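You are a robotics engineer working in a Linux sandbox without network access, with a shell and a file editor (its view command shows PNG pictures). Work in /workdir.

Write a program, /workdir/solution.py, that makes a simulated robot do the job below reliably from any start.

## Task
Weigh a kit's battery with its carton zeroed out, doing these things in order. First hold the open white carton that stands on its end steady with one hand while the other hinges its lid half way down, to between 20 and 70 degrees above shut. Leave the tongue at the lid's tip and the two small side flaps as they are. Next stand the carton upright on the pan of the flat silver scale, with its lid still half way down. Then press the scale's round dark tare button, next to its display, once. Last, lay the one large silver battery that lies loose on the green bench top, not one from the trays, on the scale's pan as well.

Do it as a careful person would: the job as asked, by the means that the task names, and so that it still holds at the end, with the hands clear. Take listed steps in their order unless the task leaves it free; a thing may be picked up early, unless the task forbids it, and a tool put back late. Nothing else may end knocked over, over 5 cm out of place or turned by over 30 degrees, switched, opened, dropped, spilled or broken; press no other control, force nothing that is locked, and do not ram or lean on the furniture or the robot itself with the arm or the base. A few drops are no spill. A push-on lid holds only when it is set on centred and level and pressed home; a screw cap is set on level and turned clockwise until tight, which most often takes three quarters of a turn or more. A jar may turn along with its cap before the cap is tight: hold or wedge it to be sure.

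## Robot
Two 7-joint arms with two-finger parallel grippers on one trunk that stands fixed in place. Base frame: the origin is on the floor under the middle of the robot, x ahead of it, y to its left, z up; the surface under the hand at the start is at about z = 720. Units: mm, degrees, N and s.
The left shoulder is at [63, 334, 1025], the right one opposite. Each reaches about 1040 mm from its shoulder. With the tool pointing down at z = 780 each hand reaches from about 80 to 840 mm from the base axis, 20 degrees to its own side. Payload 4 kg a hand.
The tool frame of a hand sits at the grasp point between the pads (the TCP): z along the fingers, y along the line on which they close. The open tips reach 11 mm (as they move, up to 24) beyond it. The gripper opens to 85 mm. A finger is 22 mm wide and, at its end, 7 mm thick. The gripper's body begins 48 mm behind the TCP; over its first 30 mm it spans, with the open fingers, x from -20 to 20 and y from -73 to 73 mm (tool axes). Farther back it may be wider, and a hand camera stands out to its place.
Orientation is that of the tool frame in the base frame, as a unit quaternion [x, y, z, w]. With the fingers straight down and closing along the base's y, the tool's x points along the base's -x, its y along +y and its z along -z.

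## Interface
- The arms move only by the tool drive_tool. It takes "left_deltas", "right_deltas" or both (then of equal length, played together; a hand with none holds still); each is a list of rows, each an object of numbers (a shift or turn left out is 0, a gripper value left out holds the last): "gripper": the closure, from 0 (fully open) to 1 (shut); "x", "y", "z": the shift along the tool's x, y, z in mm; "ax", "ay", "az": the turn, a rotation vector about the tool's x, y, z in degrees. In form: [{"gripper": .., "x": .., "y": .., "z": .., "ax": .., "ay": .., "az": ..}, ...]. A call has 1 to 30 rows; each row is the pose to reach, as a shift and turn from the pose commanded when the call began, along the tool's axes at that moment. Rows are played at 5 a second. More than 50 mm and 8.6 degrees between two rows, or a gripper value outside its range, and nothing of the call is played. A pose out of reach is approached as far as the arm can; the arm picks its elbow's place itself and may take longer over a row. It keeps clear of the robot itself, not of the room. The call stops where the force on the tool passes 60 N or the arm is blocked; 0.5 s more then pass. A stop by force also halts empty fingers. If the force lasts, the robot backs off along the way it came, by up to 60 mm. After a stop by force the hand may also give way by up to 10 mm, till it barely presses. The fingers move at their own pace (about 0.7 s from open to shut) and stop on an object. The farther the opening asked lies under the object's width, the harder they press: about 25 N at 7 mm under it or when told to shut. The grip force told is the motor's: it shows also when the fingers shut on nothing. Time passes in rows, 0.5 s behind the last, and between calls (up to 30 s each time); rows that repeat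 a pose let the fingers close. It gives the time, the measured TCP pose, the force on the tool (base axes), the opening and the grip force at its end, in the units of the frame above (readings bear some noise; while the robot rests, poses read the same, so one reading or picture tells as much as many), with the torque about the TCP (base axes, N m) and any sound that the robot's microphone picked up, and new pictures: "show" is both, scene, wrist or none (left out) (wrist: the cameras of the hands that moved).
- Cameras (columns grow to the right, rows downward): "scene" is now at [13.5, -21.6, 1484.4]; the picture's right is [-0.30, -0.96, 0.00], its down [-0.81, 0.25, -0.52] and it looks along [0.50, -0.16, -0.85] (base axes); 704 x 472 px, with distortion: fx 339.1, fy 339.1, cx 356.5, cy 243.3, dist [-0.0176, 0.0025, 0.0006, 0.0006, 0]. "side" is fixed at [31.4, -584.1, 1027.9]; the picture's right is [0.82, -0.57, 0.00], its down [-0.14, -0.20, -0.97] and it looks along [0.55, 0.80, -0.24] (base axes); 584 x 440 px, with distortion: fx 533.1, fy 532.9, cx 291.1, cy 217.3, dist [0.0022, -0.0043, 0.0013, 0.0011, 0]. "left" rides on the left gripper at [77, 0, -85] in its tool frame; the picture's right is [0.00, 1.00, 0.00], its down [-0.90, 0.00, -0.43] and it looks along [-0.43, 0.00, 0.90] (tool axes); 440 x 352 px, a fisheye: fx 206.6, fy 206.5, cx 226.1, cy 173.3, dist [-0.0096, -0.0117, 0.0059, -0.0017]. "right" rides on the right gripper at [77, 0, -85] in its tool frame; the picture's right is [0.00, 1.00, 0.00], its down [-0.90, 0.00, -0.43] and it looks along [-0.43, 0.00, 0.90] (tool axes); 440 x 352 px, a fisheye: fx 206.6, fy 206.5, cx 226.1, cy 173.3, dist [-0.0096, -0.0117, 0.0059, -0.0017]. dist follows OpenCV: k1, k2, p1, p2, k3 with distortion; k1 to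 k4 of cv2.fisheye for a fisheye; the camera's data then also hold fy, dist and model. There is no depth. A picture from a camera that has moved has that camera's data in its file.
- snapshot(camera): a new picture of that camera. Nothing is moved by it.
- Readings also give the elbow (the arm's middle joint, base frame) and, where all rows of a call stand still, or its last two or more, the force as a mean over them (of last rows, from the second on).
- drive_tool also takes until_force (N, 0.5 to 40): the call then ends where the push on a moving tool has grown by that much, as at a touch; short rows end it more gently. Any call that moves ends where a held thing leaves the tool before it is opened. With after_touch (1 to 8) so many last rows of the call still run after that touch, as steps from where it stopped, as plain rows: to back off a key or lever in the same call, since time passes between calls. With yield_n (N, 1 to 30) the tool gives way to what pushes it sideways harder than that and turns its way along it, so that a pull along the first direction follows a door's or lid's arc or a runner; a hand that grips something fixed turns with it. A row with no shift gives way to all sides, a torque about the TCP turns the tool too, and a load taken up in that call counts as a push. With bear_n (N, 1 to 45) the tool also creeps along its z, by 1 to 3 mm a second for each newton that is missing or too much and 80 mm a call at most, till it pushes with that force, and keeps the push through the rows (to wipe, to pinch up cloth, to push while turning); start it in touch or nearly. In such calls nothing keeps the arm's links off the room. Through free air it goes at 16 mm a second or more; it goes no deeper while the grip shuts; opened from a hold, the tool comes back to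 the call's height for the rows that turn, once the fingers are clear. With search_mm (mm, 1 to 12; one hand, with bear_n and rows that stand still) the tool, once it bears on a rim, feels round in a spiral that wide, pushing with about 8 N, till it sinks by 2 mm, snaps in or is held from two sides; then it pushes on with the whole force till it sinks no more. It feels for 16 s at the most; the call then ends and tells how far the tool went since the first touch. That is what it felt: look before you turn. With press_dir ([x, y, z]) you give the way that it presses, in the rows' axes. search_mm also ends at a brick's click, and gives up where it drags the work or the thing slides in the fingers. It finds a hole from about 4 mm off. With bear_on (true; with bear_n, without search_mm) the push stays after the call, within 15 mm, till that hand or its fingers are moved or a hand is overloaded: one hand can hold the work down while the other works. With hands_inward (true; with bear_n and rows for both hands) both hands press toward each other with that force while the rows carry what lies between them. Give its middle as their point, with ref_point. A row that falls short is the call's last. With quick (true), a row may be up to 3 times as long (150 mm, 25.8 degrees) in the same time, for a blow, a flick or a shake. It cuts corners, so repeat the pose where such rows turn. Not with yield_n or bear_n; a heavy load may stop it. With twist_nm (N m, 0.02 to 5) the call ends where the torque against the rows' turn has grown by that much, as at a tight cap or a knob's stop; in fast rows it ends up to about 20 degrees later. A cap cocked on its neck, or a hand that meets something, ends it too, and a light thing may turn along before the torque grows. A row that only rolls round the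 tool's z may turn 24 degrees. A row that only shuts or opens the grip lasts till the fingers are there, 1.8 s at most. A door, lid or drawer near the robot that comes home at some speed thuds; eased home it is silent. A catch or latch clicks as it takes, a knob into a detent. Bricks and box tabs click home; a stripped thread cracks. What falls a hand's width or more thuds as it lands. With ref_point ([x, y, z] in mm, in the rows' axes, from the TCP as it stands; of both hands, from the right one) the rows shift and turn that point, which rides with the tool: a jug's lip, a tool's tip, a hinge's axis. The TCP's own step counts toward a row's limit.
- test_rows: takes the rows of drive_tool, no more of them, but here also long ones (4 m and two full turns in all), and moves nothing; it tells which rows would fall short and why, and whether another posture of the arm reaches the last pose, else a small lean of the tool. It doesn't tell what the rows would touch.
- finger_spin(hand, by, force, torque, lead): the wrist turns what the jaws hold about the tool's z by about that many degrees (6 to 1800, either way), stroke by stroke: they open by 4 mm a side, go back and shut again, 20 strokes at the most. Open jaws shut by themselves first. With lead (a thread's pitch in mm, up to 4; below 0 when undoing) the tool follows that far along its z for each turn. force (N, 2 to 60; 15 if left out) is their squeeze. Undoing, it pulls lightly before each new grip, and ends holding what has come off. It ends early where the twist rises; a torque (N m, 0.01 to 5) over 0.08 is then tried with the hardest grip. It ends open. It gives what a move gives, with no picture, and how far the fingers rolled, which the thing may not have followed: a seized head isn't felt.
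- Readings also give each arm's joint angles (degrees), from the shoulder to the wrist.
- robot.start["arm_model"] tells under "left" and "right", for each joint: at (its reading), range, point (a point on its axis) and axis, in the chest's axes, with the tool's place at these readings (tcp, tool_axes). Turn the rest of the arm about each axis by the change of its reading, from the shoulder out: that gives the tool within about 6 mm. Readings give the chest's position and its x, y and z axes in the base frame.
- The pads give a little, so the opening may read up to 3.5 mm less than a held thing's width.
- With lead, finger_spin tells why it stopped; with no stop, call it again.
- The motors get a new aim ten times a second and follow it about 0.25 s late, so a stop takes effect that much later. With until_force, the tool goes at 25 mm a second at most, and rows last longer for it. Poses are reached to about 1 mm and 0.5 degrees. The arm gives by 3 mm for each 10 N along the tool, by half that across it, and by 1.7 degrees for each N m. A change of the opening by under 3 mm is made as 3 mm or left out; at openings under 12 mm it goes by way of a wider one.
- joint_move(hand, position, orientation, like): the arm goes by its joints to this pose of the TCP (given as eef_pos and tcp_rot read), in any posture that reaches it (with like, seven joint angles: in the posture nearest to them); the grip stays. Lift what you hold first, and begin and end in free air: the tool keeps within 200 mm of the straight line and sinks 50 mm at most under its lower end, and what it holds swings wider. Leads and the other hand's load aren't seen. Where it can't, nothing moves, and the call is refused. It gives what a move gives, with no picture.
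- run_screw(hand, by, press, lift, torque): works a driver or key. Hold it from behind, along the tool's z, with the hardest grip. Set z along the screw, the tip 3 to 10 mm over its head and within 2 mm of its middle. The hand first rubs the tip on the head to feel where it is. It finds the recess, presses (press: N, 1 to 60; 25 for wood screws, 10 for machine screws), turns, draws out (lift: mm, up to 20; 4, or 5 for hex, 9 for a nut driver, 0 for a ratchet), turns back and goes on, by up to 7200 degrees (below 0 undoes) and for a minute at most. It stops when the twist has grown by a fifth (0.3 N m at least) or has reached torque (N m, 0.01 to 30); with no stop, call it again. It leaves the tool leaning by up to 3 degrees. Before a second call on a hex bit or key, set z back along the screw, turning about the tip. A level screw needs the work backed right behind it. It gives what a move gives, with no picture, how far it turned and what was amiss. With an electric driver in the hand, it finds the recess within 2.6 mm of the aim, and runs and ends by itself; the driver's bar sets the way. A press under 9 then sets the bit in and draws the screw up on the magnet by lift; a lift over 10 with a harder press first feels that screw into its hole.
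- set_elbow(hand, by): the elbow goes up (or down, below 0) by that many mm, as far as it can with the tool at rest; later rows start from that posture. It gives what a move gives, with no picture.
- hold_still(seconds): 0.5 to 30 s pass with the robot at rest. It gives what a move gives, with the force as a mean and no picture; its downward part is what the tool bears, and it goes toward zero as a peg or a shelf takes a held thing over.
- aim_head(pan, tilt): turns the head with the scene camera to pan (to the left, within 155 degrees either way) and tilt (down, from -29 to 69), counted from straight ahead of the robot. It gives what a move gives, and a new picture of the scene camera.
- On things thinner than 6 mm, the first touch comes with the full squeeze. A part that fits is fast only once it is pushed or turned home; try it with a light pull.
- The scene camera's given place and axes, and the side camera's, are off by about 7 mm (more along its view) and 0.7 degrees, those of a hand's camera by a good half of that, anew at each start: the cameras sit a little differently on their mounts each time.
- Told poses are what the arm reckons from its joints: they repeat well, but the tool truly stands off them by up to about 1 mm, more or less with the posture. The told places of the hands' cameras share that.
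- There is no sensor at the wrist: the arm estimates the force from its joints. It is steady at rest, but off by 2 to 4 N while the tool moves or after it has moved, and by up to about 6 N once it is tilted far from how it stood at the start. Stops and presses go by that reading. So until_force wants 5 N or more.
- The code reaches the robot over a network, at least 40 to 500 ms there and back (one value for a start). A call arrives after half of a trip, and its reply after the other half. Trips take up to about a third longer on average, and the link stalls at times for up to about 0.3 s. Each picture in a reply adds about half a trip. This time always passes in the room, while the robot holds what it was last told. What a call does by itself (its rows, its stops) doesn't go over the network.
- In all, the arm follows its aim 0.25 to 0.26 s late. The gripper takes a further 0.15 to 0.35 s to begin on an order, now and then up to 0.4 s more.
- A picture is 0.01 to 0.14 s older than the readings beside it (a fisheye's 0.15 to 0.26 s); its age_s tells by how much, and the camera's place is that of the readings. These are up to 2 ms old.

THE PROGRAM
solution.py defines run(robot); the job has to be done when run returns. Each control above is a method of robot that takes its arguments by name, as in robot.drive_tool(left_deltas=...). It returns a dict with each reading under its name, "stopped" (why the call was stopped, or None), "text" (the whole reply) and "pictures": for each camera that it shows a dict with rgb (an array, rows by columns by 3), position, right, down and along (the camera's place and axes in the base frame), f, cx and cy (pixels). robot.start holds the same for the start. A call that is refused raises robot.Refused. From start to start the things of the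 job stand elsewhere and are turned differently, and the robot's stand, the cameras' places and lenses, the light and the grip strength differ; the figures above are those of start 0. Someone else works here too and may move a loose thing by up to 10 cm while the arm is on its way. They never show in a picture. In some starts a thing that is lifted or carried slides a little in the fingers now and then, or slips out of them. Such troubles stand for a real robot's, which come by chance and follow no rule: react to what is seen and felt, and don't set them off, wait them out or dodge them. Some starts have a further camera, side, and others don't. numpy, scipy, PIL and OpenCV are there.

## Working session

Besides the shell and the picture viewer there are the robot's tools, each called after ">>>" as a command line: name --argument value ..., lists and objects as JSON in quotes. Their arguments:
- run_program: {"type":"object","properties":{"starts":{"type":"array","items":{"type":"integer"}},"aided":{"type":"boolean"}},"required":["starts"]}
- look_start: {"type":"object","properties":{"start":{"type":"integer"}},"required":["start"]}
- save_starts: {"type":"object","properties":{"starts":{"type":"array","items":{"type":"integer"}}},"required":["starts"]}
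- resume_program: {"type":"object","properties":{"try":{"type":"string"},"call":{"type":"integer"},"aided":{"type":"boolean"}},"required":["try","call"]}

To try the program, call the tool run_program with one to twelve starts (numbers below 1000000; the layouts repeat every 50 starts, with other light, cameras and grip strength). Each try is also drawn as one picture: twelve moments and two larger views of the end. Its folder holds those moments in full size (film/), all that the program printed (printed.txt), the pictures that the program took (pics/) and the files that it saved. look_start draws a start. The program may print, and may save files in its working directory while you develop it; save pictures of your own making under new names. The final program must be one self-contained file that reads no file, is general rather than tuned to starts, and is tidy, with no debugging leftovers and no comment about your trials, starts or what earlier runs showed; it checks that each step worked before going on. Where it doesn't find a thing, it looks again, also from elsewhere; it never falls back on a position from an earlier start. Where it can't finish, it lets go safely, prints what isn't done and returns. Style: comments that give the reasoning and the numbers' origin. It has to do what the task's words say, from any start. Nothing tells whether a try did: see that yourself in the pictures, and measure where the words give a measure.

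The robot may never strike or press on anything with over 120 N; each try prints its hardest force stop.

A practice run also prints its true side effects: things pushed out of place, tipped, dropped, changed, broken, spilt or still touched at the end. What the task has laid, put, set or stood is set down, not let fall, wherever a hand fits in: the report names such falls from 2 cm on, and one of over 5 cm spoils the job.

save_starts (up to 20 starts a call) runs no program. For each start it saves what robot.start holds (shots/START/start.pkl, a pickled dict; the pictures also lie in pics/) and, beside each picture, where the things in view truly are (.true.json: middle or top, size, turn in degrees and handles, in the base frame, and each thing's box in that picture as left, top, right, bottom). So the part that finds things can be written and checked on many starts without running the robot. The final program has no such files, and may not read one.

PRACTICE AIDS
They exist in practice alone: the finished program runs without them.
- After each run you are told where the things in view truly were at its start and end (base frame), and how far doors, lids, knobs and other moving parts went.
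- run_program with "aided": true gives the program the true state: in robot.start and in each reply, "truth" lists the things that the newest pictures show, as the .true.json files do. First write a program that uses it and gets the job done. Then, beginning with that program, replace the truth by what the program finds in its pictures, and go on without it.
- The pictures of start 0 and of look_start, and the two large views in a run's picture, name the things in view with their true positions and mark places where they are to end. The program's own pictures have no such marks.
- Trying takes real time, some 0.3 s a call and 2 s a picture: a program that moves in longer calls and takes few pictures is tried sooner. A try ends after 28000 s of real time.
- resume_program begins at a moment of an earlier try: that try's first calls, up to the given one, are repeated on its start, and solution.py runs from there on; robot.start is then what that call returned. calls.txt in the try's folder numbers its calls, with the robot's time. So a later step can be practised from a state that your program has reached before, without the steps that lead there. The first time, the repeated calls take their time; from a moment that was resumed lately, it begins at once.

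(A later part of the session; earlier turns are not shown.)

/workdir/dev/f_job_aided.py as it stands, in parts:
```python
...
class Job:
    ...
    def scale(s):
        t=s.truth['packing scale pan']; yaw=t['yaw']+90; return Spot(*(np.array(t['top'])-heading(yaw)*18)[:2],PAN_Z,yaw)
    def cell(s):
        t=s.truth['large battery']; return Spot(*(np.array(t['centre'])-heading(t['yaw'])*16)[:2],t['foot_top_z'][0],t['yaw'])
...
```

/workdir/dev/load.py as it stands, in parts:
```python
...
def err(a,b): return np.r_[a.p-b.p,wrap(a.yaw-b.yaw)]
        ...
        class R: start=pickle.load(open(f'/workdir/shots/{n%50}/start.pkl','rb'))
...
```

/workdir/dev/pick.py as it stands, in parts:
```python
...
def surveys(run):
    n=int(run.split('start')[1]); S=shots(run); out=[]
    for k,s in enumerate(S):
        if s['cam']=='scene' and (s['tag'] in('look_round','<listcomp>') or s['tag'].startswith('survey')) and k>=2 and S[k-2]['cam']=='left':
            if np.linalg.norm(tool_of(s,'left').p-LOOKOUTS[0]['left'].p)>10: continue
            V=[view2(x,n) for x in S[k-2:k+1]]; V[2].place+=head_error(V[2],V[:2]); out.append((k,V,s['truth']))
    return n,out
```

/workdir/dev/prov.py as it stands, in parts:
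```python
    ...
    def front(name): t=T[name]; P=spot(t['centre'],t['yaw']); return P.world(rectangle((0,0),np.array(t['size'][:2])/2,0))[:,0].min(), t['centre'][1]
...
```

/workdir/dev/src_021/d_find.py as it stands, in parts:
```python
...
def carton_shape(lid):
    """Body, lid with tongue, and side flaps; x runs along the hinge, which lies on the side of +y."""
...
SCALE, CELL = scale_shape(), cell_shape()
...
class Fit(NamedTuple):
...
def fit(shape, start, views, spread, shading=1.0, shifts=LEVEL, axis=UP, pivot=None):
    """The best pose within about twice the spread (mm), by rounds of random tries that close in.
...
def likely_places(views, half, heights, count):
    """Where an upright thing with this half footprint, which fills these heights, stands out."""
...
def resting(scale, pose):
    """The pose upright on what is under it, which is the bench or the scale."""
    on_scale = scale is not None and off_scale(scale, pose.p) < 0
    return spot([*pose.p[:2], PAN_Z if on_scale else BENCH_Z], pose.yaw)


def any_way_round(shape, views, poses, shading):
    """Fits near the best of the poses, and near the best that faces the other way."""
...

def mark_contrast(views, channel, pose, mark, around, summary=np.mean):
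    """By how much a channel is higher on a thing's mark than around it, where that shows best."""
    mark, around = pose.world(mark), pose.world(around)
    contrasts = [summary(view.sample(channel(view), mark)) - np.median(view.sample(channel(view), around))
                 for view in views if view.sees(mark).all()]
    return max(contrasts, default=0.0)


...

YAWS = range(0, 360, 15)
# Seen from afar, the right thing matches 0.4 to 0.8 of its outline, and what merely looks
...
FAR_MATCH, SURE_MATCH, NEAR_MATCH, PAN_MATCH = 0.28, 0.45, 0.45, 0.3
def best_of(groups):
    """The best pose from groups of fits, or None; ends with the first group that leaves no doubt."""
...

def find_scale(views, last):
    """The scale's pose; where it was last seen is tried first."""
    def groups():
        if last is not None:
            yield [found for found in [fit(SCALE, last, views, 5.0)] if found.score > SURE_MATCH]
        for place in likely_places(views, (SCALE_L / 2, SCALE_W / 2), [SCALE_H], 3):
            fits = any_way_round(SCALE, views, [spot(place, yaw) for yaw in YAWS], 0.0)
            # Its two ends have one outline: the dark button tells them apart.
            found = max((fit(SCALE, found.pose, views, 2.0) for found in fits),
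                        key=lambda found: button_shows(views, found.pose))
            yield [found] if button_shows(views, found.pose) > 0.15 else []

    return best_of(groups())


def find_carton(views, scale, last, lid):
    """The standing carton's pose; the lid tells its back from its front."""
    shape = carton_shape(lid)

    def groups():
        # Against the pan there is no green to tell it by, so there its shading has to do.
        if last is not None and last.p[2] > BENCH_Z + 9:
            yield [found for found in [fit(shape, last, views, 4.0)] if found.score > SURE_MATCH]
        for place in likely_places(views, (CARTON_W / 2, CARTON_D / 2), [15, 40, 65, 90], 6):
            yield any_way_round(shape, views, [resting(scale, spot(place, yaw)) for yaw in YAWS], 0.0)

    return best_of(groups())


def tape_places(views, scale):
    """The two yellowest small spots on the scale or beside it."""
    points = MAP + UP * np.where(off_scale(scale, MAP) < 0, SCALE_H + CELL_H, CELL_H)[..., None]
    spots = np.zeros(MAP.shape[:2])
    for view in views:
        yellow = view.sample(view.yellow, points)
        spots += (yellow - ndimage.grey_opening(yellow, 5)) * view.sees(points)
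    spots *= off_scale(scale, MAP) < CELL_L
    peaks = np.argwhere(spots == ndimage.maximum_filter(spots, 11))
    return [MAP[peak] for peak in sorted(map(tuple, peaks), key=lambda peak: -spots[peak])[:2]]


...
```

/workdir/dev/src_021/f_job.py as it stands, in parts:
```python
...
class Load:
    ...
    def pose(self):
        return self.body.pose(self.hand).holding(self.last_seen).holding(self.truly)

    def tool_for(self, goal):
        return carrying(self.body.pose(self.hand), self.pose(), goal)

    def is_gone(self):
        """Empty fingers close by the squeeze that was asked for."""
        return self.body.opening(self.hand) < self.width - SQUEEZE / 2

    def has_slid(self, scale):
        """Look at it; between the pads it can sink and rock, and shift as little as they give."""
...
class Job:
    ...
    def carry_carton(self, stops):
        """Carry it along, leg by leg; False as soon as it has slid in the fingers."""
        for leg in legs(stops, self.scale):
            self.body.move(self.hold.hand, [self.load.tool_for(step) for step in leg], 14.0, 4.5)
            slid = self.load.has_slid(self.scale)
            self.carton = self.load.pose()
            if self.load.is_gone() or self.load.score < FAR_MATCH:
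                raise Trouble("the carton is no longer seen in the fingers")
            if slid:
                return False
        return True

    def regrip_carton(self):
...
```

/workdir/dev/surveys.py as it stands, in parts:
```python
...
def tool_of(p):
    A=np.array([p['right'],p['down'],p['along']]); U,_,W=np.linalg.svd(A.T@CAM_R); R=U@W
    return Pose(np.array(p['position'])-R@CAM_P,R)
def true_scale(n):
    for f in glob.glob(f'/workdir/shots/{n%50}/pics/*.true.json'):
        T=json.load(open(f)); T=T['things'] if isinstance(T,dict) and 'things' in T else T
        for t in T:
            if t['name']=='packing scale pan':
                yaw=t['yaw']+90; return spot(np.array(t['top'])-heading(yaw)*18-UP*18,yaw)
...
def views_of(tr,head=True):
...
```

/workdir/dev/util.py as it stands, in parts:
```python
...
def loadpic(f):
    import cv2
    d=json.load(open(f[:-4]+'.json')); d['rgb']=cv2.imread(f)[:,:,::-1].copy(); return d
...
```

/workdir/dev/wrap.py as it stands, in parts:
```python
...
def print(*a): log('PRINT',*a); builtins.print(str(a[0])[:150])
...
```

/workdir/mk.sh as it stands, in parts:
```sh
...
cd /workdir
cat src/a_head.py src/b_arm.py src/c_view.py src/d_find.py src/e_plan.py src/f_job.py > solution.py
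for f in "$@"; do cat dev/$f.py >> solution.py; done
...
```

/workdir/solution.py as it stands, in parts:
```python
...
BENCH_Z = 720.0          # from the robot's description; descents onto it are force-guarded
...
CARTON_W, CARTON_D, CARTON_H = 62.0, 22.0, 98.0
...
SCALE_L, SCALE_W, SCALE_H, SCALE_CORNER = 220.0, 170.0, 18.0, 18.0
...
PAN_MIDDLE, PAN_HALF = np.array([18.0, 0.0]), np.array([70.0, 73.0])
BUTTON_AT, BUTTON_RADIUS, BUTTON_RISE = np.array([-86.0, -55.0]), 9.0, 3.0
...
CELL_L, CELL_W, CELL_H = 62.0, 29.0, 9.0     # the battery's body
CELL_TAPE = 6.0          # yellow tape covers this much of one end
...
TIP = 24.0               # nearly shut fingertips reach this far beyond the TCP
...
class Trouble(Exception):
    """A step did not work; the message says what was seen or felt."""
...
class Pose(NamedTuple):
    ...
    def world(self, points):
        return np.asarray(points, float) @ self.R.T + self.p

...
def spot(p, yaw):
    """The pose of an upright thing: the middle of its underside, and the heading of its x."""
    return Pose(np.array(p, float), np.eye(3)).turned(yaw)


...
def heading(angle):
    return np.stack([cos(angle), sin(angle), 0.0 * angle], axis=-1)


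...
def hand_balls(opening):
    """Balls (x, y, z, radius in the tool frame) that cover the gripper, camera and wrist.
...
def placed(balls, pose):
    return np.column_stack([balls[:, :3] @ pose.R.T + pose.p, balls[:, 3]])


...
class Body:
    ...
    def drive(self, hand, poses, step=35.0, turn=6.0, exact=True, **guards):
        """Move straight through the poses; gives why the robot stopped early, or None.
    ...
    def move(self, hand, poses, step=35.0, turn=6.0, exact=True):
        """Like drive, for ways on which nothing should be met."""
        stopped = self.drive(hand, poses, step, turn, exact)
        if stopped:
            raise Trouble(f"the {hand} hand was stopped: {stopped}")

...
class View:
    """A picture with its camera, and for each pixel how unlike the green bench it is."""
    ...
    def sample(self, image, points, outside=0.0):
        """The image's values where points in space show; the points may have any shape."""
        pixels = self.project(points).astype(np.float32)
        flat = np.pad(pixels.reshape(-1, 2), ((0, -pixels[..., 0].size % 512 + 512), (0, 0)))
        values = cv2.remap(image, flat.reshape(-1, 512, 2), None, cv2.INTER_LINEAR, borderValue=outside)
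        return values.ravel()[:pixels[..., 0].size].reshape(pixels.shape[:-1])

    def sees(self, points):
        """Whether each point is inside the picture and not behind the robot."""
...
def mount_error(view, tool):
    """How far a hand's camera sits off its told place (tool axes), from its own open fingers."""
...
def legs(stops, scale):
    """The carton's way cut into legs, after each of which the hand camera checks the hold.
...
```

View /workdir/dev/m.png

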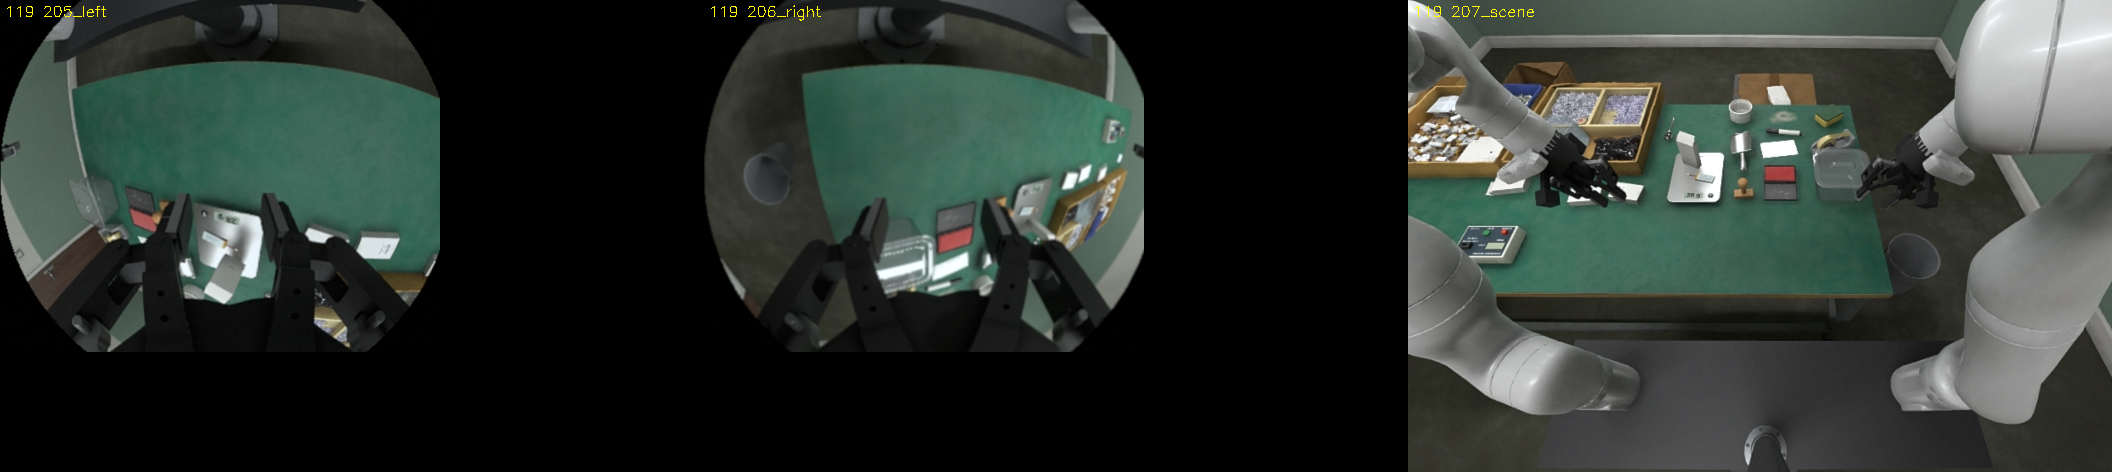

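```bash
cd /workdir; python - <<'EOF'
def sub(f,a,b):
    s=open(f).read(); assert s.count(a)==1,(f,a,s.count(a)); open(f,'w').write(s.replace(a,b))
D='src/d_find.py'; J='src/f_job.py'
s=open(D).read()
a=s.index('def mark_contrast'); b=s.index('YAWS = range')
s=s[:a]+'''def pan_shine(views, scale):
    """How much brighter the pan is than the bench, as a logarithm, where that shows best."""
    shares = np.linspace(-0.9, 0.9, 10)
    pan = scale.world([(*(PAN_MIDDLE + PAN_HALF * (x, y)), SCALE_H) for x in shares for y in shares])
    seen = [(view, pan[view.sees(pan)]) for view in views]
    return max((np.median(view.sample(view.grey, points)) - np.median(view.grey[view.thing == 0])
                for view, points in seen if len(points) > len(pan) / 3), default=0.0)


def button_shows(views, scale, slack=0):
    """How much darker the button is than most of the silver around it, as a logarithm.

    Each camera may see it up to the slack (mm) off its place.
    """
    ring, offs = heading(np.arange(0, 360, 30)), range(-slack, slack + 1, 2)
    middle = np.array([*BUTTON_AT, SCALE_H + 2])
    middles = middle + np.array([[(x, y, 0)] for x in offs for y in offs])
    # Within its radius of 9 mm but off its white letter, and between it and the display.
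    dark, light = (scale.world(middles + ring * radius) for radius in (6.5, 15.0))
    return max((np.max(np.percentile(view.sample(view.grey, light), 25, axis=1)
                       - view.sample(view.grey, dark).mean(axis=1))
                for view in views if view.sees(scale.world(middle + ring * 6.5)).all()), default=0.0)


def tape_shows(views, cell, summary):
    """How much yellower the tape's place is than the battery's body, as a logarithm."""
    def across(x):
        return cell.world([(x, y, CELL_H) for y in (-9, -5, 5, 9)])

    # If that end is raised on something, the tape shows up to its own width off.
    tapes = [across(CELL_L / 2 - CELL_TAPE / 2 + off) for off in (-3, 0, 3, 6)]
    body = np.vstack([across(x) for x in (-20, 0, 15)])
    return max((summary(view.sample(view.yellow, tape)) - np.median(view.sample(view.yellow, body))
                for tape in tapes for view in views if view.sees(tape).all()), default=0.0)


'''+s[b:]
a=s.index('def find_scale'); b=s.index('def tape_places')
s=s[:a]+'''def find_scale(views, last):
    """The scale's pose; where it was last seen is tried first."""
    def silver(fits):
        # A tray's corner has much the same outline. But the pan mirrors the light: to some
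        # camera it is twice as bright as the bench, and a tray less than one and a half times.
        return [found for found in fits if found.score > SURE_MATCH and pan_shine(views, found.pose) > 0.4]

    def button(found):
        # From afar it is some 5 pixels wide, and the cameras' errors come to 2 of them, or 6 mm.
        return button_shows(views, found.pose, 6)

    def groups():
        if last is not None:
            yield silver([fit(SCALE, last, views, 5.0)])
        for place in likely_places(views, (SCALE_L / 2, SCALE_W / 2), [SCALE_H], 3):
            fits = any_way_round(SCALE, views, [spot(place, yaw) for yaw in YAWS], 0.0)
            # Its two ends have one outline: the dark button tells them apart.
            found = max((fit(SCALE, found.pose, views, 2.0) for found in fits), key=button)
            yield silver([found] if button(found) > 0.15 else [])

    return best_of(groups())


def find_carton(views, scale, last, lid):
    """The standing carton's pose; the lid tells its back from its front."""
    shape = carton_shape(lid)

    def groups():
        # Against the pan there is no green to tell it by, so there its shading has to do.
        if last is not None and last.p[2] > BENCH_Z + 9:
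            yield [found for found in [fit(shape, last, views, 4.0)] if found.score > SURE_MATCH]
        # Once its lid is down, back and front look alike from afar, and among neighbours it
        # hardly stands out: so the pose in which the hand left it gets a head start.
        elif last is not None and lid < 90:
            found = fit(shape, last, views, 4.0, 0.0)
            yield [Fit(found.pose, found.score + 0.1)]
        for place in likely_places(views, (CARTON_W / 2, CARTON_D / 2), [15, 40, 65, 90], 6):
            yield any_way_round(shape, views, [resting(scale, spot(place, yaw)) for yaw in YAWS], 0.0)

    return best_of(groups())


'''+s[b:]
open(D,'w').write(s)
sub(J,'''        for leg in legs(stops, self.scale):
            self.body.move(self.hold.hand, [self.load.tool_for(step) for step in leg], 14.0, 4.5)
            slid = self.load.has_slid(self.scale)
            self.carton = self.load.pose()
            if self.load.is_gone() or self.load.score < FAR_MATCH:
                raise Trouble("the carton is no longer seen in the fingers")
            if slid:
                return False
        return True
''','''        hand = self.hold.hand
        for leg in legs(stops, self.scale):
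            # Card crumples before the robot's own stop at 60 N. The force reading swings by up
            # to 8 N as the arm moves, so 12 N mean that something was met: then back off it.
            before = self.body.pose(hand)
            met = self.body.drive(hand, [self.load.tool_for(step) for step in leg], 14.0, 4.5, until_force=12)
            if met:
                self.body.move(hand, [before], 14.0, 4.5, exact=False)
            slid = self.load.has_slid(self.scale)
            self.carton = self.load.pose()
            if self.load.is_gone() or self.load.score < FAR_MATCH:
                raise Trouble("the carton is no longer seen in the fingers")
            if slid:
                return False
            if met:
                raise Trouble("the carton met something on its way")
        return True
''')
EOF
./mk.sh && python dev/lint.py; awk 'length>112' solution.py | head
cat > dev/t14.py <<'EOF'
exec(open('/workdir/dev/surveys.py').read())
part=int(sys.argv[1]); D=pickle.load(open(f'/workdir/dev/cand{part}.pkl','rb')); E=[]
for d in D:
    if d['k']>1 and d['n']%3: continue
    V=views_of(d['tr']); T=spot(*d['true']); s=find_scale(V,None)
    e=err(s,T) if s else np.full(4,999.); E.append(np.abs(e))
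    if np.abs(e).max()>14: print(d['tr'][0],e)
    if d['n']==40:
        s=find_scale(V,spot([789,411,720],91)); print('40 from the tray',err(s,T), 'carton',d['k'] and (lambda c:c and (c.p,c.yaw))(find_carton(V,s,spot([724,270,720],-146),45)))
print(len(E),np.max(E,0))
EOF
export OMP_NUM_THREADS=1 OPENBLAS_NUM_THREADS=1; python dev/t14.py 0 > dev/o1.txt 2>&1 & python dev/t14.py 1 > dev/o2.txt 2>&1; wait; cat dev/o1.txt dev/o2.txt
```

```text
unused def run
1951 lines 95044 chars
40 from the tray [ 5.8 -2.9  0.  -0.1] carton 0
40 from the tray [ 5.9 -3.   0.   0.7] carton (array([732.5, 261.4, 720. ]), -145.67552769355103)
88 [8.1 5.2 0.  1.2]
80 [6.3 4.5 0.  1.2]
```

```bash
cd /workdir; cat > dev/t15.py <<'EOF'
exec(open('/workdir/dev/surveys.py').read())
out=[]
for r in sorted(glob.glob('/workdir/runs/0*_start*')):
    if int(r.split('/')[-1][:3])<14: continue
    n=int(r.split('start')[1]); T=true_scale(n); btn=T.world([*BUTTON_AT,SCALE_H+BUTTON_RISE+TIP+45])
    for f in sorted(glob.glob(r+'/pics/*.json')):
        if not f.endswith(('left.json','right.json')): continue
        t=tool_of(json.load(open(f)))
        if np.linalg.norm(t.p-btn)<9 and t.R[2,2]<-0.99:
            h=f.split('_')[-1][:-5]; q=loadpic(r+f'/pics/000_{h}.png'); m=mount_error(View(q,np.zeros((0,4))),tool_of(q))
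            v=View(loadpic(f[:-5]+'.png'),placed(hand_balls(0),t)); v.place+=t.R@m
            s=fit(SCALE,T,[v],4.0).pose; out.append((round(float(button_shows([v],s)),2),f[14:])); break
print(len(out),sorted(out)[:8],np.median([o[0] for o in out]))
EOF
python dev/t15.py; md5sum solution.py; tail -5 solution.py
```

```text
82 [(0.46, '016_start9/pics/121_left.json'), (0.46, '023_start42/pics/118_left.json'), (0.47, '022_start30/pics/113_left.json'), (0.48, '017_start9/pics/120_left.json'), (0.49, '015_start26/pics/119_left.json'), (0.49, '017_start23/pics/115_left.json'), (0.5, '017_start26/pics/119_left.json'), (0.5, '019_start105/pics/126_left.json')] 0.57
7e82ee07f66bae19ed98bac363154d79  solution.py
        if not job.attempt(step, tries):
            print("Not done: " + "; ".join(name for name, _, _ in steps[number:]) + ".")
            return
    print(f"Done: the carton stands on the pan with its lid at about {job.lid:.0f} degrees, "
          "the scale is tared and the battery lies on the pan.")
```

>>> run_program --starts '[40,90,140,80,87,89]' --aided false

```text
start 40: the program ran to its end; ended at 459 s after 210 calls; force stops 0; side effects: none; picture: runs/025_start40/film.png
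truly, at the start (base frame, mm): bar-marked carton middle [480.0, -8.0, 769.0], turned -169.0 degrees; bar-marked carton lid middle [483.0, -23.0, 827.0], turned to 118.0 degrees (shut 0.0, open 150.0); packing scale pan top [718.0, 130.0, 738.0], turned -90.0 degrees; packing scale tare button middle [614.0, 75.0, 739.0], slid to -0.0 (shut 0.0, open 2.0); large battery middle [376.0, -123.0, 724.0], turned 80.0 degrees; sealed kit carton middle [630.0, 350.0, 731.0], turned 170.0 degrees; bar-marked carton tongue middle [484.0, -30.0, 841.0], turned to 106.0 degrees (shut 18.0, open 108.0); kit tub lid middle [660.0, -335.0, 826.0], turned 90.0 degrees; bar-marked carton plain-side flap middle [449.0, -16.0, 824.0], turned to 100.0 degrees (shut 0.0, open 120.0); sealed kit carton middle [620.0, 480.0, 731.0], turned -175.0 degrees; clear kit tub middle [660.0, -335.0, 770.0], turned 90.0 degrees; packing scale middle [700.0, 130.0, 729.0], turned -90.0 degrees; rubber stamp middle [630.0, -30.0, 759.0], turned 95.0 degrees; black parts bag middle [818.0, 431.0, 742.0]; ink pad middle [680.0, -150.0, 728.0], turned 90.0 degrees; tester power switch middle [455.0, 647.0, 768.0], slid to -0.0 (shut 0.0, open 12.0)
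truly, at the end (base frame, mm): bar-marked carton middle [748.0, 155.0, 787.0], turned -138.0 degrees; bar-marked carton lid middle [751.0, 152.0, 843.0], turned to 48.0 degrees (shut 0.0, open 150.0); packing scale pan top [718.0, 130.0, 738.0], turned -90.0 degrees; packing scale tare button middle [614.0, 75.0, 739.0], slid to -0.0 (shut 0.0, open 2.0); large battery middle [683.0, 115.0, 742.0], turned 75.0 degrees; kit tub lid middle [660.0, -335.0, 826.0], turned 90.0 degrees; bar-marked carton tongue middle [744.0, 160.0, 855.0], turned to 106.2 degrees (shut 18.0, open 108.0); bar-marked carton plain-side flap middle [726.0, 132.0, 842.0], turned to 98.9 degrees (shut 0.0, open 120.0); sealed kit carton middle [630.0, 350.0, 731.0], turned 170.0 degrees; rubber stamp middle [630.0, -30.0, 759.0], turned 95.0 degrees; clear kit tub middle [660.0, -335.0, 770.0], turned 90.0 degrees; ink pad middle [680.0, -150.0, 728.0], turned 90.0 degrees; sealed kit carton middle [620.0, 480.0, 731.0], turned -175.0 degrees; packing scale middle [700.0, 130.0, 729.0], turned -90.0 degrees; black parts bag middle [818.0, 431.0, 742.0]; lot card middle [850.0, -150.0, 720.0], turned 99.0 degrees
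truly, parts that move: bar-marked carton lid turns from 0 (shut) to 150 (open) degrees: 118 at the start, 45.1 to 118 on the way, 48 at the end; packing scale tare button slides from 0 (shut) to 2 (open) mm: -0 at the start, -0 to -0 on the way, -0 at the end; bar-marked carton tongue turns from 18 (shut) to 108 (open) degrees: 106 at the start, 106 to 106.2 on the way, 106.2 at the end; bar-marked carton plain-side flap turns from 0 (shut) to 120 (open) degrees: 100 at the start, 98.9 to 100 on the way, 98.9 at the end; tester power switch slides from 0 (shut) to 12 (open) mm: -0 at the start, -0 to -0 on the way, -0 at the end; test key slides from 0 (shut) to 4 (open) mm: -0 at the start, -0 to -0 on the way, -0 at the end; bar-marked carton seam-side flap turns from 0 (shut) to 120 (open) degrees: 100 at the start, 98.9 to 100 on the way, 98.9 at the end; add key slides from 0 (shut) to 4 (open) mm: -0 at the start, -0 to -0 on the way, -0 at the end
Trouble: the battery slipped out of the fingers.
Trouble: the battery is not where it was.
Done: the carton stands on the pan with its lid at about 47 degrees, the scale is tared and the battery lies on the pan.

start 90: the program ran to its end; ended at 298 s after 174 calls; force stops 0; side effects: none; picture: runs/025_start90/film.png
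truly, at the start (base frame, mm): bar-marked carton middle [480.0, -8.0, 769.0], turned -169.0 degrees; bar-marked carton lid middle [483.0, -23.0, 827.0], turned to 118.0 degrees (shut 0.0, open 150.0); packing scale pan top [718.0, 130.0, 738.0], turned -90.0 degrees; packing scale tare button middle [614.0, 75.0, 739.0], slid to -0.0 (shut 0.0, open 2.0); large battery middle [376.0, -123.0, 724.0], turned 80.0 degrees; bar-marked carton tongue middle [484.0, -30.0, 841.0], turned to 106.0 degrees (shut 18.0, open 108.0); bar-marked carton plain-side flap middle [449.0, -16.0, 824.0], turned to 100.0 degrees (shut 0.0, open 120.0); bar-marked carton seam-side flap middle [512.0, -4.0, 824.0], turned to 100.0 degrees (shut 0.0, open 120.0); kit tub lid middle [660.0, -335.0, 826.0], turned 90.0 degrees; clear kit tub middle [660.0, -335.0, 770.0], turned 90.0 degrees; sealed kit carton middle [630.0, 350.0, 731.0], turned 170.0 degrees; rubber stamp middle [630.0, -30.0, 759.0], turned 95.0 degrees; packing scale middle [700.0, 130.0, 729.0], turned -90.0 degrees; ink pad middle [680.0, -150.0, 728.0], turned 90.0 degrees; sealed kit carton middle [620.0, 480.0, 731.0], turned -175.0 degrees
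truly, at the end (base frame, mm): bar-marked carton middle [746.0, 157.0, 787.0], turned -139.0 degrees; bar-marked carton lid middle [749.0, 154.0, 844.0], turned to 49.5 degrees (shut 0.0, open 150.0); packing scale pan top [718.0, 130.0, 738.0], turned -90.0 degrees; packing scale tare button middle [614.0, 75.0, 739.0], slid to -0.0 (shut 0.0, open 2.0); large battery middle [671.0, 106.0, 742.0], turned 90.0 degrees; kit tub lid middle [660.0, -335.0, 826.0], turned 90.0 degrees; sealed kit carton middle [630.0, 350.0, 731.0], turned 170.0 degrees; clear kit tub middle [660.0, -335.0, 770.0], turned 90.0 degrees; sealed kit carton middle [620.0, 480.0, 731.0], turned -175.0 degrees; rubber stamp middle [630.0, -30.0, 759.0], turned 95.0 degrees; tester power switch middle [455.0, 647.0, 768.0], slid to -0.0 (shut 0.0, open 12.0); bar-marked carton tongue middle [742.0, 161.0, 855.0], turned to 106.2 degrees (shut 18.0, open 108.0); ink pad middle [680.0, -150.0, 728.0], turned 90.0 degrees; bar-marked carton seam-side flap middle [772.0, 177.0, 842.0], turned to 98.9 degrees (shut 0.0, open 120.0); test key middle [454.0, 702.0, 765.0], slid to -0.0 (shut 0.0, open 4.0); packing scale middle [700.0, 130.0, 729.0], turned -90.0 degrees
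truly, parts that move: bar-marked carton lid turns from 0 (shut) to 150 (open) degrees: 118 at the start, 46.6 to 118 on the way, 49.5 at the end; packing scale tare button slides from 0 (shut) to 2 (open) mm: -0 at the start, -0 to -0 on the way, -0 at the end; bar-marked carton tongue turns from 18 (shut) to 108 (open) degrees: 106 at the start, 106 to 106.2 on the way, 106.2 at the end; bar-marked carton plain-side flap turns from 0 (shut) to 120 (open) degrees: 100 at the start, 98.9 to 100 on the way, 98.9 at the end; bar-marked carton seam-side flap turns from 0 (shut) to 120 (open) degrees: 100 at the start, 98.9 to 100 on the way, 98.9 at the end; tester power switch slides from 0 (shut) to 12 (open) mm: -0 at the start, -0 to -0 on the way, -0 at the end; test key slides from 0 (shut) to 4 (open) mm: -0 at the start, -0 to -0 on the way, -0 at the end
Done: the carton stands on the pan with its lid at about 50 degrees, the scale is tared and the battery lies on the pan.

start 140: the program ran to its end; ended at 325 s after 183 calls; force stops 0; side effects: none; picture: runs/025_start140/film.png
truly, at the start (base frame, mm): bar-marked carton middle [480.0, -8.0, 769.0], turned -169.0 degrees; bar-marked carton lid middle [483.0, -23.0, 827.0], turned to 118.0 degrees (shut 0.0, open 150.0); packing scale pan top [718.0, 130.0, 738.0], turned -90.0 degrees; packing scale tare button middle [614.0, 75.0, 739.0], slid to -0.0 (shut 0.0, open 2.0); large battery middle [376.0, -123.0, 724.0], turned 80.0 degrees; bar-marked carton tongue middle [484.0, -30.0, 841.0], turned to 106.0 degrees (shut 18.0, open 108.0); bar-marked carton plain-side flap middle [449.0, -16.0, 824.0], turned to 100.0 degrees (shut 0.0, open 120.0); sealed kit carton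 middle [630.0, 350.0, 731.0], turned 170.0 degrees; bar-marked carton seam-side flap middle [512.0, -4.0, 824.0], turned to 100.0 degrees (shut 0.0, open 120.0); sealed kit carton middle [620.0, 480.0, 731.0], turned -175.0 degrees; packing scale middle [700.0, 130.0, 729.0], turned -90.0 degrees; black parts bag middle [818.0, 431.0, 742.0]; rubber stamp middle [630.0, -30.0, 759.0], turned 95.0 degrees; kit tub lid middle [660.0, -335.0, 826.0], turned 90.0 degrees; tester power switch middle [455.0, 647.0, 768.0], slid to -0.0 (shut 0.0, open 12.0); clear kit tub middle [660.0, -335.0, 770.0], turned 90.0 degrees
truly, at the end (base frame, mm): bar-marked carton middle [743.0, 161.0, 787.0], turned -139.0 degrees; bar-marked carton lid middle [746.0, 157.0, 843.0], turned to 47.3 degrees (shut 0.0, open 150.0); packing scale pan top [718.0, 130.0, 738.0], turned -90.0 degrees; packing scale tare button middle [614.0, 75.0, 739.0], slid to -0.0 (shut 0.0, open 2.0); large battery middle [671.0, 110.0, 742.0], turned 90.0 degrees; kit tub lid middle [660.0, -335.0, 826.0], turned 90.0 degrees; sealed kit carton middle [630.0, 350.0, 731.0], turned 170.0 degrees; clear kit tub middle [660.0, -335.0, 770.0], turned 90.0 degrees; sealed kit carton middle [620.0, 480.0, 731.0], turned -175.0 degrees; tester power switch middle [455.0, 647.0, 768.0], slid to -0.0 (shut 0.0, open 12.0); rubber stamp middle [630.0, -30.0, 759.0], turned 95.0 degrees; bar-marked carton tongue middle [738.0, 166.0, 855.0], turned to 106.2 degrees (shut 18.0, open 108.0); ink pad middle [680.0, -150.0, 728.0], turned 90.0 degrees; bar-marked carton seam-side flap middle [768.0, 180.0, 842.0], turned to 99.0 degrees (shut 0.0, open 120.0); test key middle [454.0, 702.0, 765.0], slid to -0.0 (shut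 0.0, open 4.0); packing scale middle [700.0, 130.0, 729.0], turned -90.0 degrees
truly, parts that move: bar-marked carton lid turns from 0 (shut) to 150 (open) degrees: 118 at the start, 44.8 to 118 on the way, 47.3 at the end; packing scale tare button slides from 0 (shut) to 2 (open) mm: -0 at the start, -0 to -0 on the way, -0 at the end; bar-marked carton tongue turns from 18 (shut) to 108 (open) degrees: 106 at the start, 106 to 106.2 on the way, 106.2 at the end; bar-marked carton plain-side flap turns from 0 (shut) to 120 (open) degrees: 100 at the start, 99 to 100 on the way, 99 at the end; bar-marked carton seam-side flap turns from 0 (shut) to 120 (open) degrees: 100 at the start, 99 to 100 on the way, 99 at the end; tester power switch slides from 0 (shut) to 12 (open) mm: -0 at the start, -0 to -0 on the way, -0 at the end; test key slides from 0 (shut) to 4 (open) mm: -0 at the start, -0 to -0 on the way, -0 at the end
Trouble: the battery is not where it was.
Done: the carton stands on the pan with its lid at about 47 degrees, the scale is tared and the battery lies on the pan.

start 80: the program ran to its end; ended at 249 s after 156 calls; force stops 0; side effects: none; picture: runs/025_start80/film.png
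truly, at the start (base frame, mm): bar-marked carton middle [541.0, 61.0, 769.0], turned -159.0 degrees; bar-marked carton lid middle [547.0, 47.0, 827.0], turned to 118.0 degrees (shut 0.0, open 150.0); packing scale pan top [718.0, 130.0, 738.0], turned -90.0 degrees; packing scale tare button middle [614.0, 75.0, 739.0], slid to -0.0 (shut 0.0, open 2.0); large battery middle [356.0, -126.0, 724.0], turned 67.0 degrees; bar-marked carton tongue middle [549.0, 40.0, 841.0], turned to 106.0 degrees (shut 18.0, open 108.0); kit tub lid middle [660.0, -335.0, 826.0], turned 90.0 degrees; bar-marked carton seam-side flap middle [572.0, 71.0, 824.0], turned to 100.0 degrees (shut 0.0, open 120.0); bar-marked carton plain-side flap middle [512.0, 48.0, 824.0], turned to 100.0 degrees (shut 0.0, open 120.0); rubber stamp middle [630.0, -30.0, 759.0], turned 95.0 degrees; clear kit tub middle [660.0, -335.0, 770.0], turned 90.0 degrees; ink pad middle [680.0, -150.0, 728.0], turned 90.0 degrees; sealed kit carton middle [630.0, 350.0, 731.0], turned 170.0 degrees; packing scale middle [700.0, 130.0, 729.0], turned -90.0 degrees; sealed kit carton middle [620.0, 480.0, 731.0], turned -175.0 degrees; lot card middle [850.0, -150.0, 720.0], turned 99.0 degrees
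truly, at the end (base frame, mm): bar-marked carton middle [743.0, 159.0, 787.0], turned -145.0 degrees; bar-marked carton lid middle [745.0, 156.0, 843.0], turned to 41.9 degrees (shut 0.0, open 150.0); packing scale pan top [718.0, 130.0, 738.0], turned -90.0 degrees; packing scale tare button middle [614.0, 75.0, 739.0], slid to -0.0 (shut 0.0, open 2.0); large battery middle [672.0, 111.0, 742.0], turned 91.0 degrees; kit tub lid middle [660.0, -335.0, 826.0], turned 90.0 degrees; sealed kit carton middle [630.0, 350.0, 731.0], turned 170.0 degrees; clear kit tub middle [660.0, -335.0, 770.0], turned 90.0 degrees; sealed kit carton middle [620.0, 480.0, 731.0], turned -175.0 degrees; rubber stamp middle [630.0, -30.0, 759.0], turned 95.0 degrees; tester power switch middle [455.0, 647.0, 768.0], slid to -0.0 (shut 0.0, open 12.0); bar-marked carton plain-side flap middle [718.0, 139.0, 842.0], turned to 99.2 degrees (shut 0.0, open 120.0); bar-marked carton tongue middle [739.0, 166.0, 853.0], turned to 106.1 degrees (shut 18.0, open 108.0); ink pad middle [680.0, -150.0, 728.0], turned 90.0 degrees; test key middle [454.0, 702.0, 765.0], slid to -0.0 (shut 0.0, open 4.0); packing scale middle [700.0, 130.0, 729.0], turned -90.0 degrees
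truly, parts that move: bar-marked carton lid turns from 0 (shut) to 150 (open) degrees: 118 at the start, 39.8 to 118 on the way, 41.9 at the end; packing scale tare button slides from 0 (shut) to 2 (open) mm: -0 at the start, -0 to -0 on the way, -0 at the end; bar-marked carton tongue turns from 18 (shut) to 108 (open) degrees: 106 at the start, 106 to 106.1 on the way, 106.1 at the end; bar-marked carton seam-side flap turns from 0 (shut) to 120 (open) degrees: 100 at the start, 99.2 to 100 on the way, 99.2 at the end; bar-marked carton plain-side flap turns from 0 (shut) to 120 (open) degrees: 100 at the start, 99.2 to 100 on the way, 99.2 at the end; tester power switch slides from 0 (shut) to 12 (open) mm: -0 at the start, -0 to -0 on the way, -0 at the end; test key slides from 0 (shut) to 4 (open) mm: -0 at the start, -0 to -0 on the way, -0 at the end
Done: the carton stands on the pan with its lid at about 41 degrees, the scale is tared and the battery lies on the pan.

start 87: the program ran to its end; ended at 270 s after 190 calls; force stops 0; side effects: none; picture: runs/025_start87/film.png
truly, at the start (base frame, mm): bar-marked carton middle [471.0, 76.0, 769.0], turned 33.0 degrees; bar-marked carton lid middle [463.0, 89.0, 827.0], turned to 118.0 degrees (shut 0.0, open 150.0); packing scale pan top [668.0, 180.0, 738.0], turned -90.0 degrees; packing scale tare button middle [564.0, 125.0, 739.0], slid to -0.0 (shut 0.0, open 2.0); large battery middle [273.0, -200.0, 724.0], turned -82.0 degrees; bar-marked carton seam-side flap middle [443.0, 60.0, 824.0], turned to 100.0 degrees (shut 0.0, open 120.0); bar-marked carton tongue middle [459.0, 95.0, 841.0], turned to 106.0 degrees (shut 18.0, open 108.0); bar-marked carton plain-side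 flap middle [497.0, 95.0, 824.0], turned to 100.0 degrees (shut 0.0, open 120.0); kit tub lid middle [610.0, -285.0, 826.0], turned 90.0 degrees; rubber stamp middle [580.0, 20.0, 759.0], turned 95.0 degrees; ink pad middle [630.0, -100.0, 728.0], turned 90.0 degrees; clear kit tub middle [610.0, -285.0, 770.0], turned 90.0 degrees; sealed kit carton middle [580.0, 400.0, 731.0], turned 170.0 degrees; parts scoop middle [770.0, 35.0, 741.0], turned -175.0 degrees; sealed kit carton middle [570.0, 530.0, 731.0], turned -175.0 degrees; lot card middle [800.0, -100.0, 720.0], turned 99.0 degrees
truly, at the end (base frame, mm): bar-marked carton middle [710.0, 207.0, 787.0], turned 79.0 degrees; bar-marked carton lid middle [706.0, 207.0, 843.0], turned to 47.4 degrees (shut 0.0, open 150.0); packing scale pan top [668.0, 180.0, 738.0], turned -90.0 degrees; packing scale tare button middle [564.0, 125.0, 739.0], slid to -0.0 (shut 0.0, open 2.0); large battery middle [658.0, 127.0, 742.0], turned -1.0 degrees; kit tub lid middle [610.0, -285.0, 826.0], turned 90.0 degrees; bar-marked carton tongue middle [717.0, 205.0, 855.0], turned to 106.1 degrees (shut 18.0, open 108.0); clear kit tub middle [610.0, -285.0, 770.0], turned 90.0 degrees; sealed kit carton middle [580.0, 400.0, 731.0], turned 170.0 degrees; ink pad middle [630.0, -100.0, 728.0], turned 90.0 degrees; packing scale middle [650.0, 180.0, 729.0], turned -90.0 degrees; rubber stamp middle [580.0, 20.0, 759.0], turned 95.0 degrees; sealed kit carton middle [570.0, 530.0, 731.0], turned -175.0 degrees; tape dispenser middle [790.0, -290.0, 756.0], turned 114.0 degrees; lot card middle [800.0, -100.0, 720.0], turned 99.0 degrees; black parts bag middle [768.0, 481.0, 742.0]
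truly, parts that move: bar-marked carton lid turns from 0 (shut) to 150 (open) degrees: 118 at the start, 45.7 to 118 on the way, 47.4 at the end; packing scale tare button slides from 0 (shut) to 2 (open) mm: -0 at the start, -0 to -0 on the way, -0 at the end; bar-marked carton seam-side flap turns from 0 (shut) to 120 (open) degrees: 100 at the start, 99.3 to 100 on the way, 99.3 at the end; bar-marked carton tongue turns from 18 (shut) to 108 (open) degrees: 106 at the start, 106 to 106.1 on the way, 106.1 at the end; bar-marked carton plain-side flap turns from 0 (shut) to 120 (open) degrees: 100 at the start, 99.2 to 100 on the way, 99.2 at the end; tester power switch slides from 0 (shut) to 12 (open) mm: -0 at the start, -0 to -0 on the way, -0 at the end; test key slides from 0 (shut) to 4 (open) mm: -0 at the start, -0 to -0 on the way, -0 at the end
Trouble: the battery slipped out of the fingers.
Done: the carton stands on the pan with its lid at about 44 degrees, the scale is tared and the battery lies on the pan.

start 89: the program ran to its end; ended at 224 s after 159 calls; force stops 0; side effects: none; picture: runs/025_start89/film.png
truly, at the start (base frame, mm): bar-marked carton middle [480.0, 119.0, 769.0], turned -56.0 degrees; bar-marked carton lid middle [493.0, 128.0, 827.0], turned to 118.0 degrees (shut 0.0, open 150.0); packing scale pan top [668.0, 180.0, 738.0], turned -90.0 degrees; packing scale tare button middle [564.0, 125.0, 739.0], slid to -0.0 (shut 0.0, open 2.0); large battery middle [323.0, -190.0, 724.0], turned -81.0 degrees; kit tub lid middle [610.0, -285.0, 826.0], turned 90.0 degrees; bar-marked carton plain-side flap middle [500.0, 93.0, 824.0], turned to 100.0 degrees (shut 0.0, open 120.0); bar-marked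 carton tongue middle [499.0, 132.0, 841.0], turned to 106.0 degrees (shut 18.0, open 108.0); rubber stamp middle [580.0, 20.0, 759.0], turned 95.0 degrees; bar-marked carton seam-side flap middle [464.0, 147.0, 824.0], turned to 100.0 degrees (shut 0.0, open 120.0); ink pad middle [630.0, -100.0, 728.0], turned 90.0 degrees; clear kit tub middle [610.0, -285.0, 770.0], turned 90.0 degrees; sealed kit carton middle [580.0, 400.0, 731.0], turned 170.0 degrees; sealed kit carton middle [570.0, 530.0, 731.0], turned -175.0 degrees; packing scale middle [650.0, 180.0, 729.0], turned -90.0 degrees; parts scoop middle [770.0, 35.0, 741.0], turned -175.0 degrees
truly, at the end (base frame, mm): bar-marked carton middle [708.0, 206.0, 787.0], turned -72.0 degrees; bar-marked carton lid middle [712.0, 207.0, 843.0], turned to 45.3 degrees (shut 0.0, open 150.0); packing scale pan top [668.0, 180.0, 738.0], turned -90.0 degrees; packing scale tare button middle [564.0, 125.0, 739.0], slid to -0.0 (shut 0.0, open 2.0); large battery middle [656.0, 128.0, 742.0], turned 0.0 degrees; kit tub lid middle [610.0, -285.0, 826.0], turned 90.0 degrees; clear kit tub middle [610.0, -285.0, 770.0], turned 90.0 degrees; sealed kit carton middle [580.0, 400.0, 731.0], turned 170.0 degrees; bar-marked carton tongue middle [701.0, 204.0, 854.0], turned to 106.1 degrees (shut 18.0, open 108.0); sealed kit carton middle [570.0, 530.0, 731.0], turned -175.0 degrees; bar-marked carton plain-side flap middle [720.0, 176.0, 842.0], turned to 99.2 degrees (shut 0.0, open 120.0); ink pad middle [630.0, -100.0, 728.0], turned 90.0 degrees; packing scale middle [650.0, 180.0, 729.0], turned -90.0 degrees; rubber stamp middle [580.0, 20.0, 759.0], turned 95.0 degrees; tester power switch middle [405.0,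 697.0, 768.0], slid to -0.0 (shut 0.0, open 12.0)
truly, parts that move: bar-marked carton lid turns from 0 (shut) to 150 (open) degrees: 118 at the start, 43.3 to 118 on the way, 45.3 at the end; packing scale tare button slides from 0 (shut) to 2 (open) mm: -0 at the start, -0 to -0 on the way, -0 at the end; bar-marked carton plain-side flap turns from 0 (shut) to 120 (open) degrees: 100 at the start, 99.2 to 100 on the way, 99.2 at the end; bar-marked carton tongue turns from 18 (shut) to 108 (open) degrees: 106 at the start, 106 to 106.1 on the way, 106.1 at the end; bar-marked carton seam-side flap turns from 0 (shut) to 120 (open) degrees: 100 at the start, 99.2 to 100 on the way, 99.2 at the end; tester power switch slides from 0 (shut) to 12 (open) mm: -0 at the start, -0 to -0 on the way, -0 at the end; test key slides from 0 (shut) to 4 (open) mm: -0 at the start, -0 to -0 on the way, -0 at the end
Done: the carton stands on the pan with its lid at about 45 degrees, the scale is tared and the battery lies on the pan.
```

```bash
cd /workdir; for d in runs/01[4-9]_start*; do [ -f $d/log.txt ] && c=$(grep -E ' slid ' $d/log.txt | grep -c ' C(') && r=$(grep -c '> regrip' $d/log.txt); [ "${c:-0}" -gt 0 ] && echo "$d slides $c regrips $r"; c=0; done; ls runs | sed 's/.*_start//' | sort -nu | tr '\n' ' '
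```

```text
runs/014_start15 slides 1 regrips 0
runs/014_start17 slides 1 regrips 0
runs/015_start24 slides 2 regrips 0
runs/015_start26 slides 1 regrips 0
runs/015_start51 slides 1 regrips 1
runs/016_start17 slides 1 regrips 0
runs/018_start22 slides 1 regrips 0
0 1 2 3 4 5 6 7 8 9 10 11 12 13 14 15 16 17 18 19 20 21 22 23 24 25 26 27 28 29 30 31 32 33 34 35 36 37 38 39 40 41 42 43 44 45 46 47 48 49 50 51 52 80 87 89 90 100 101 102 103 104 105 106 107 108 109 110 111 112 113 114 115 116 117 118 119 120 124 140 
```

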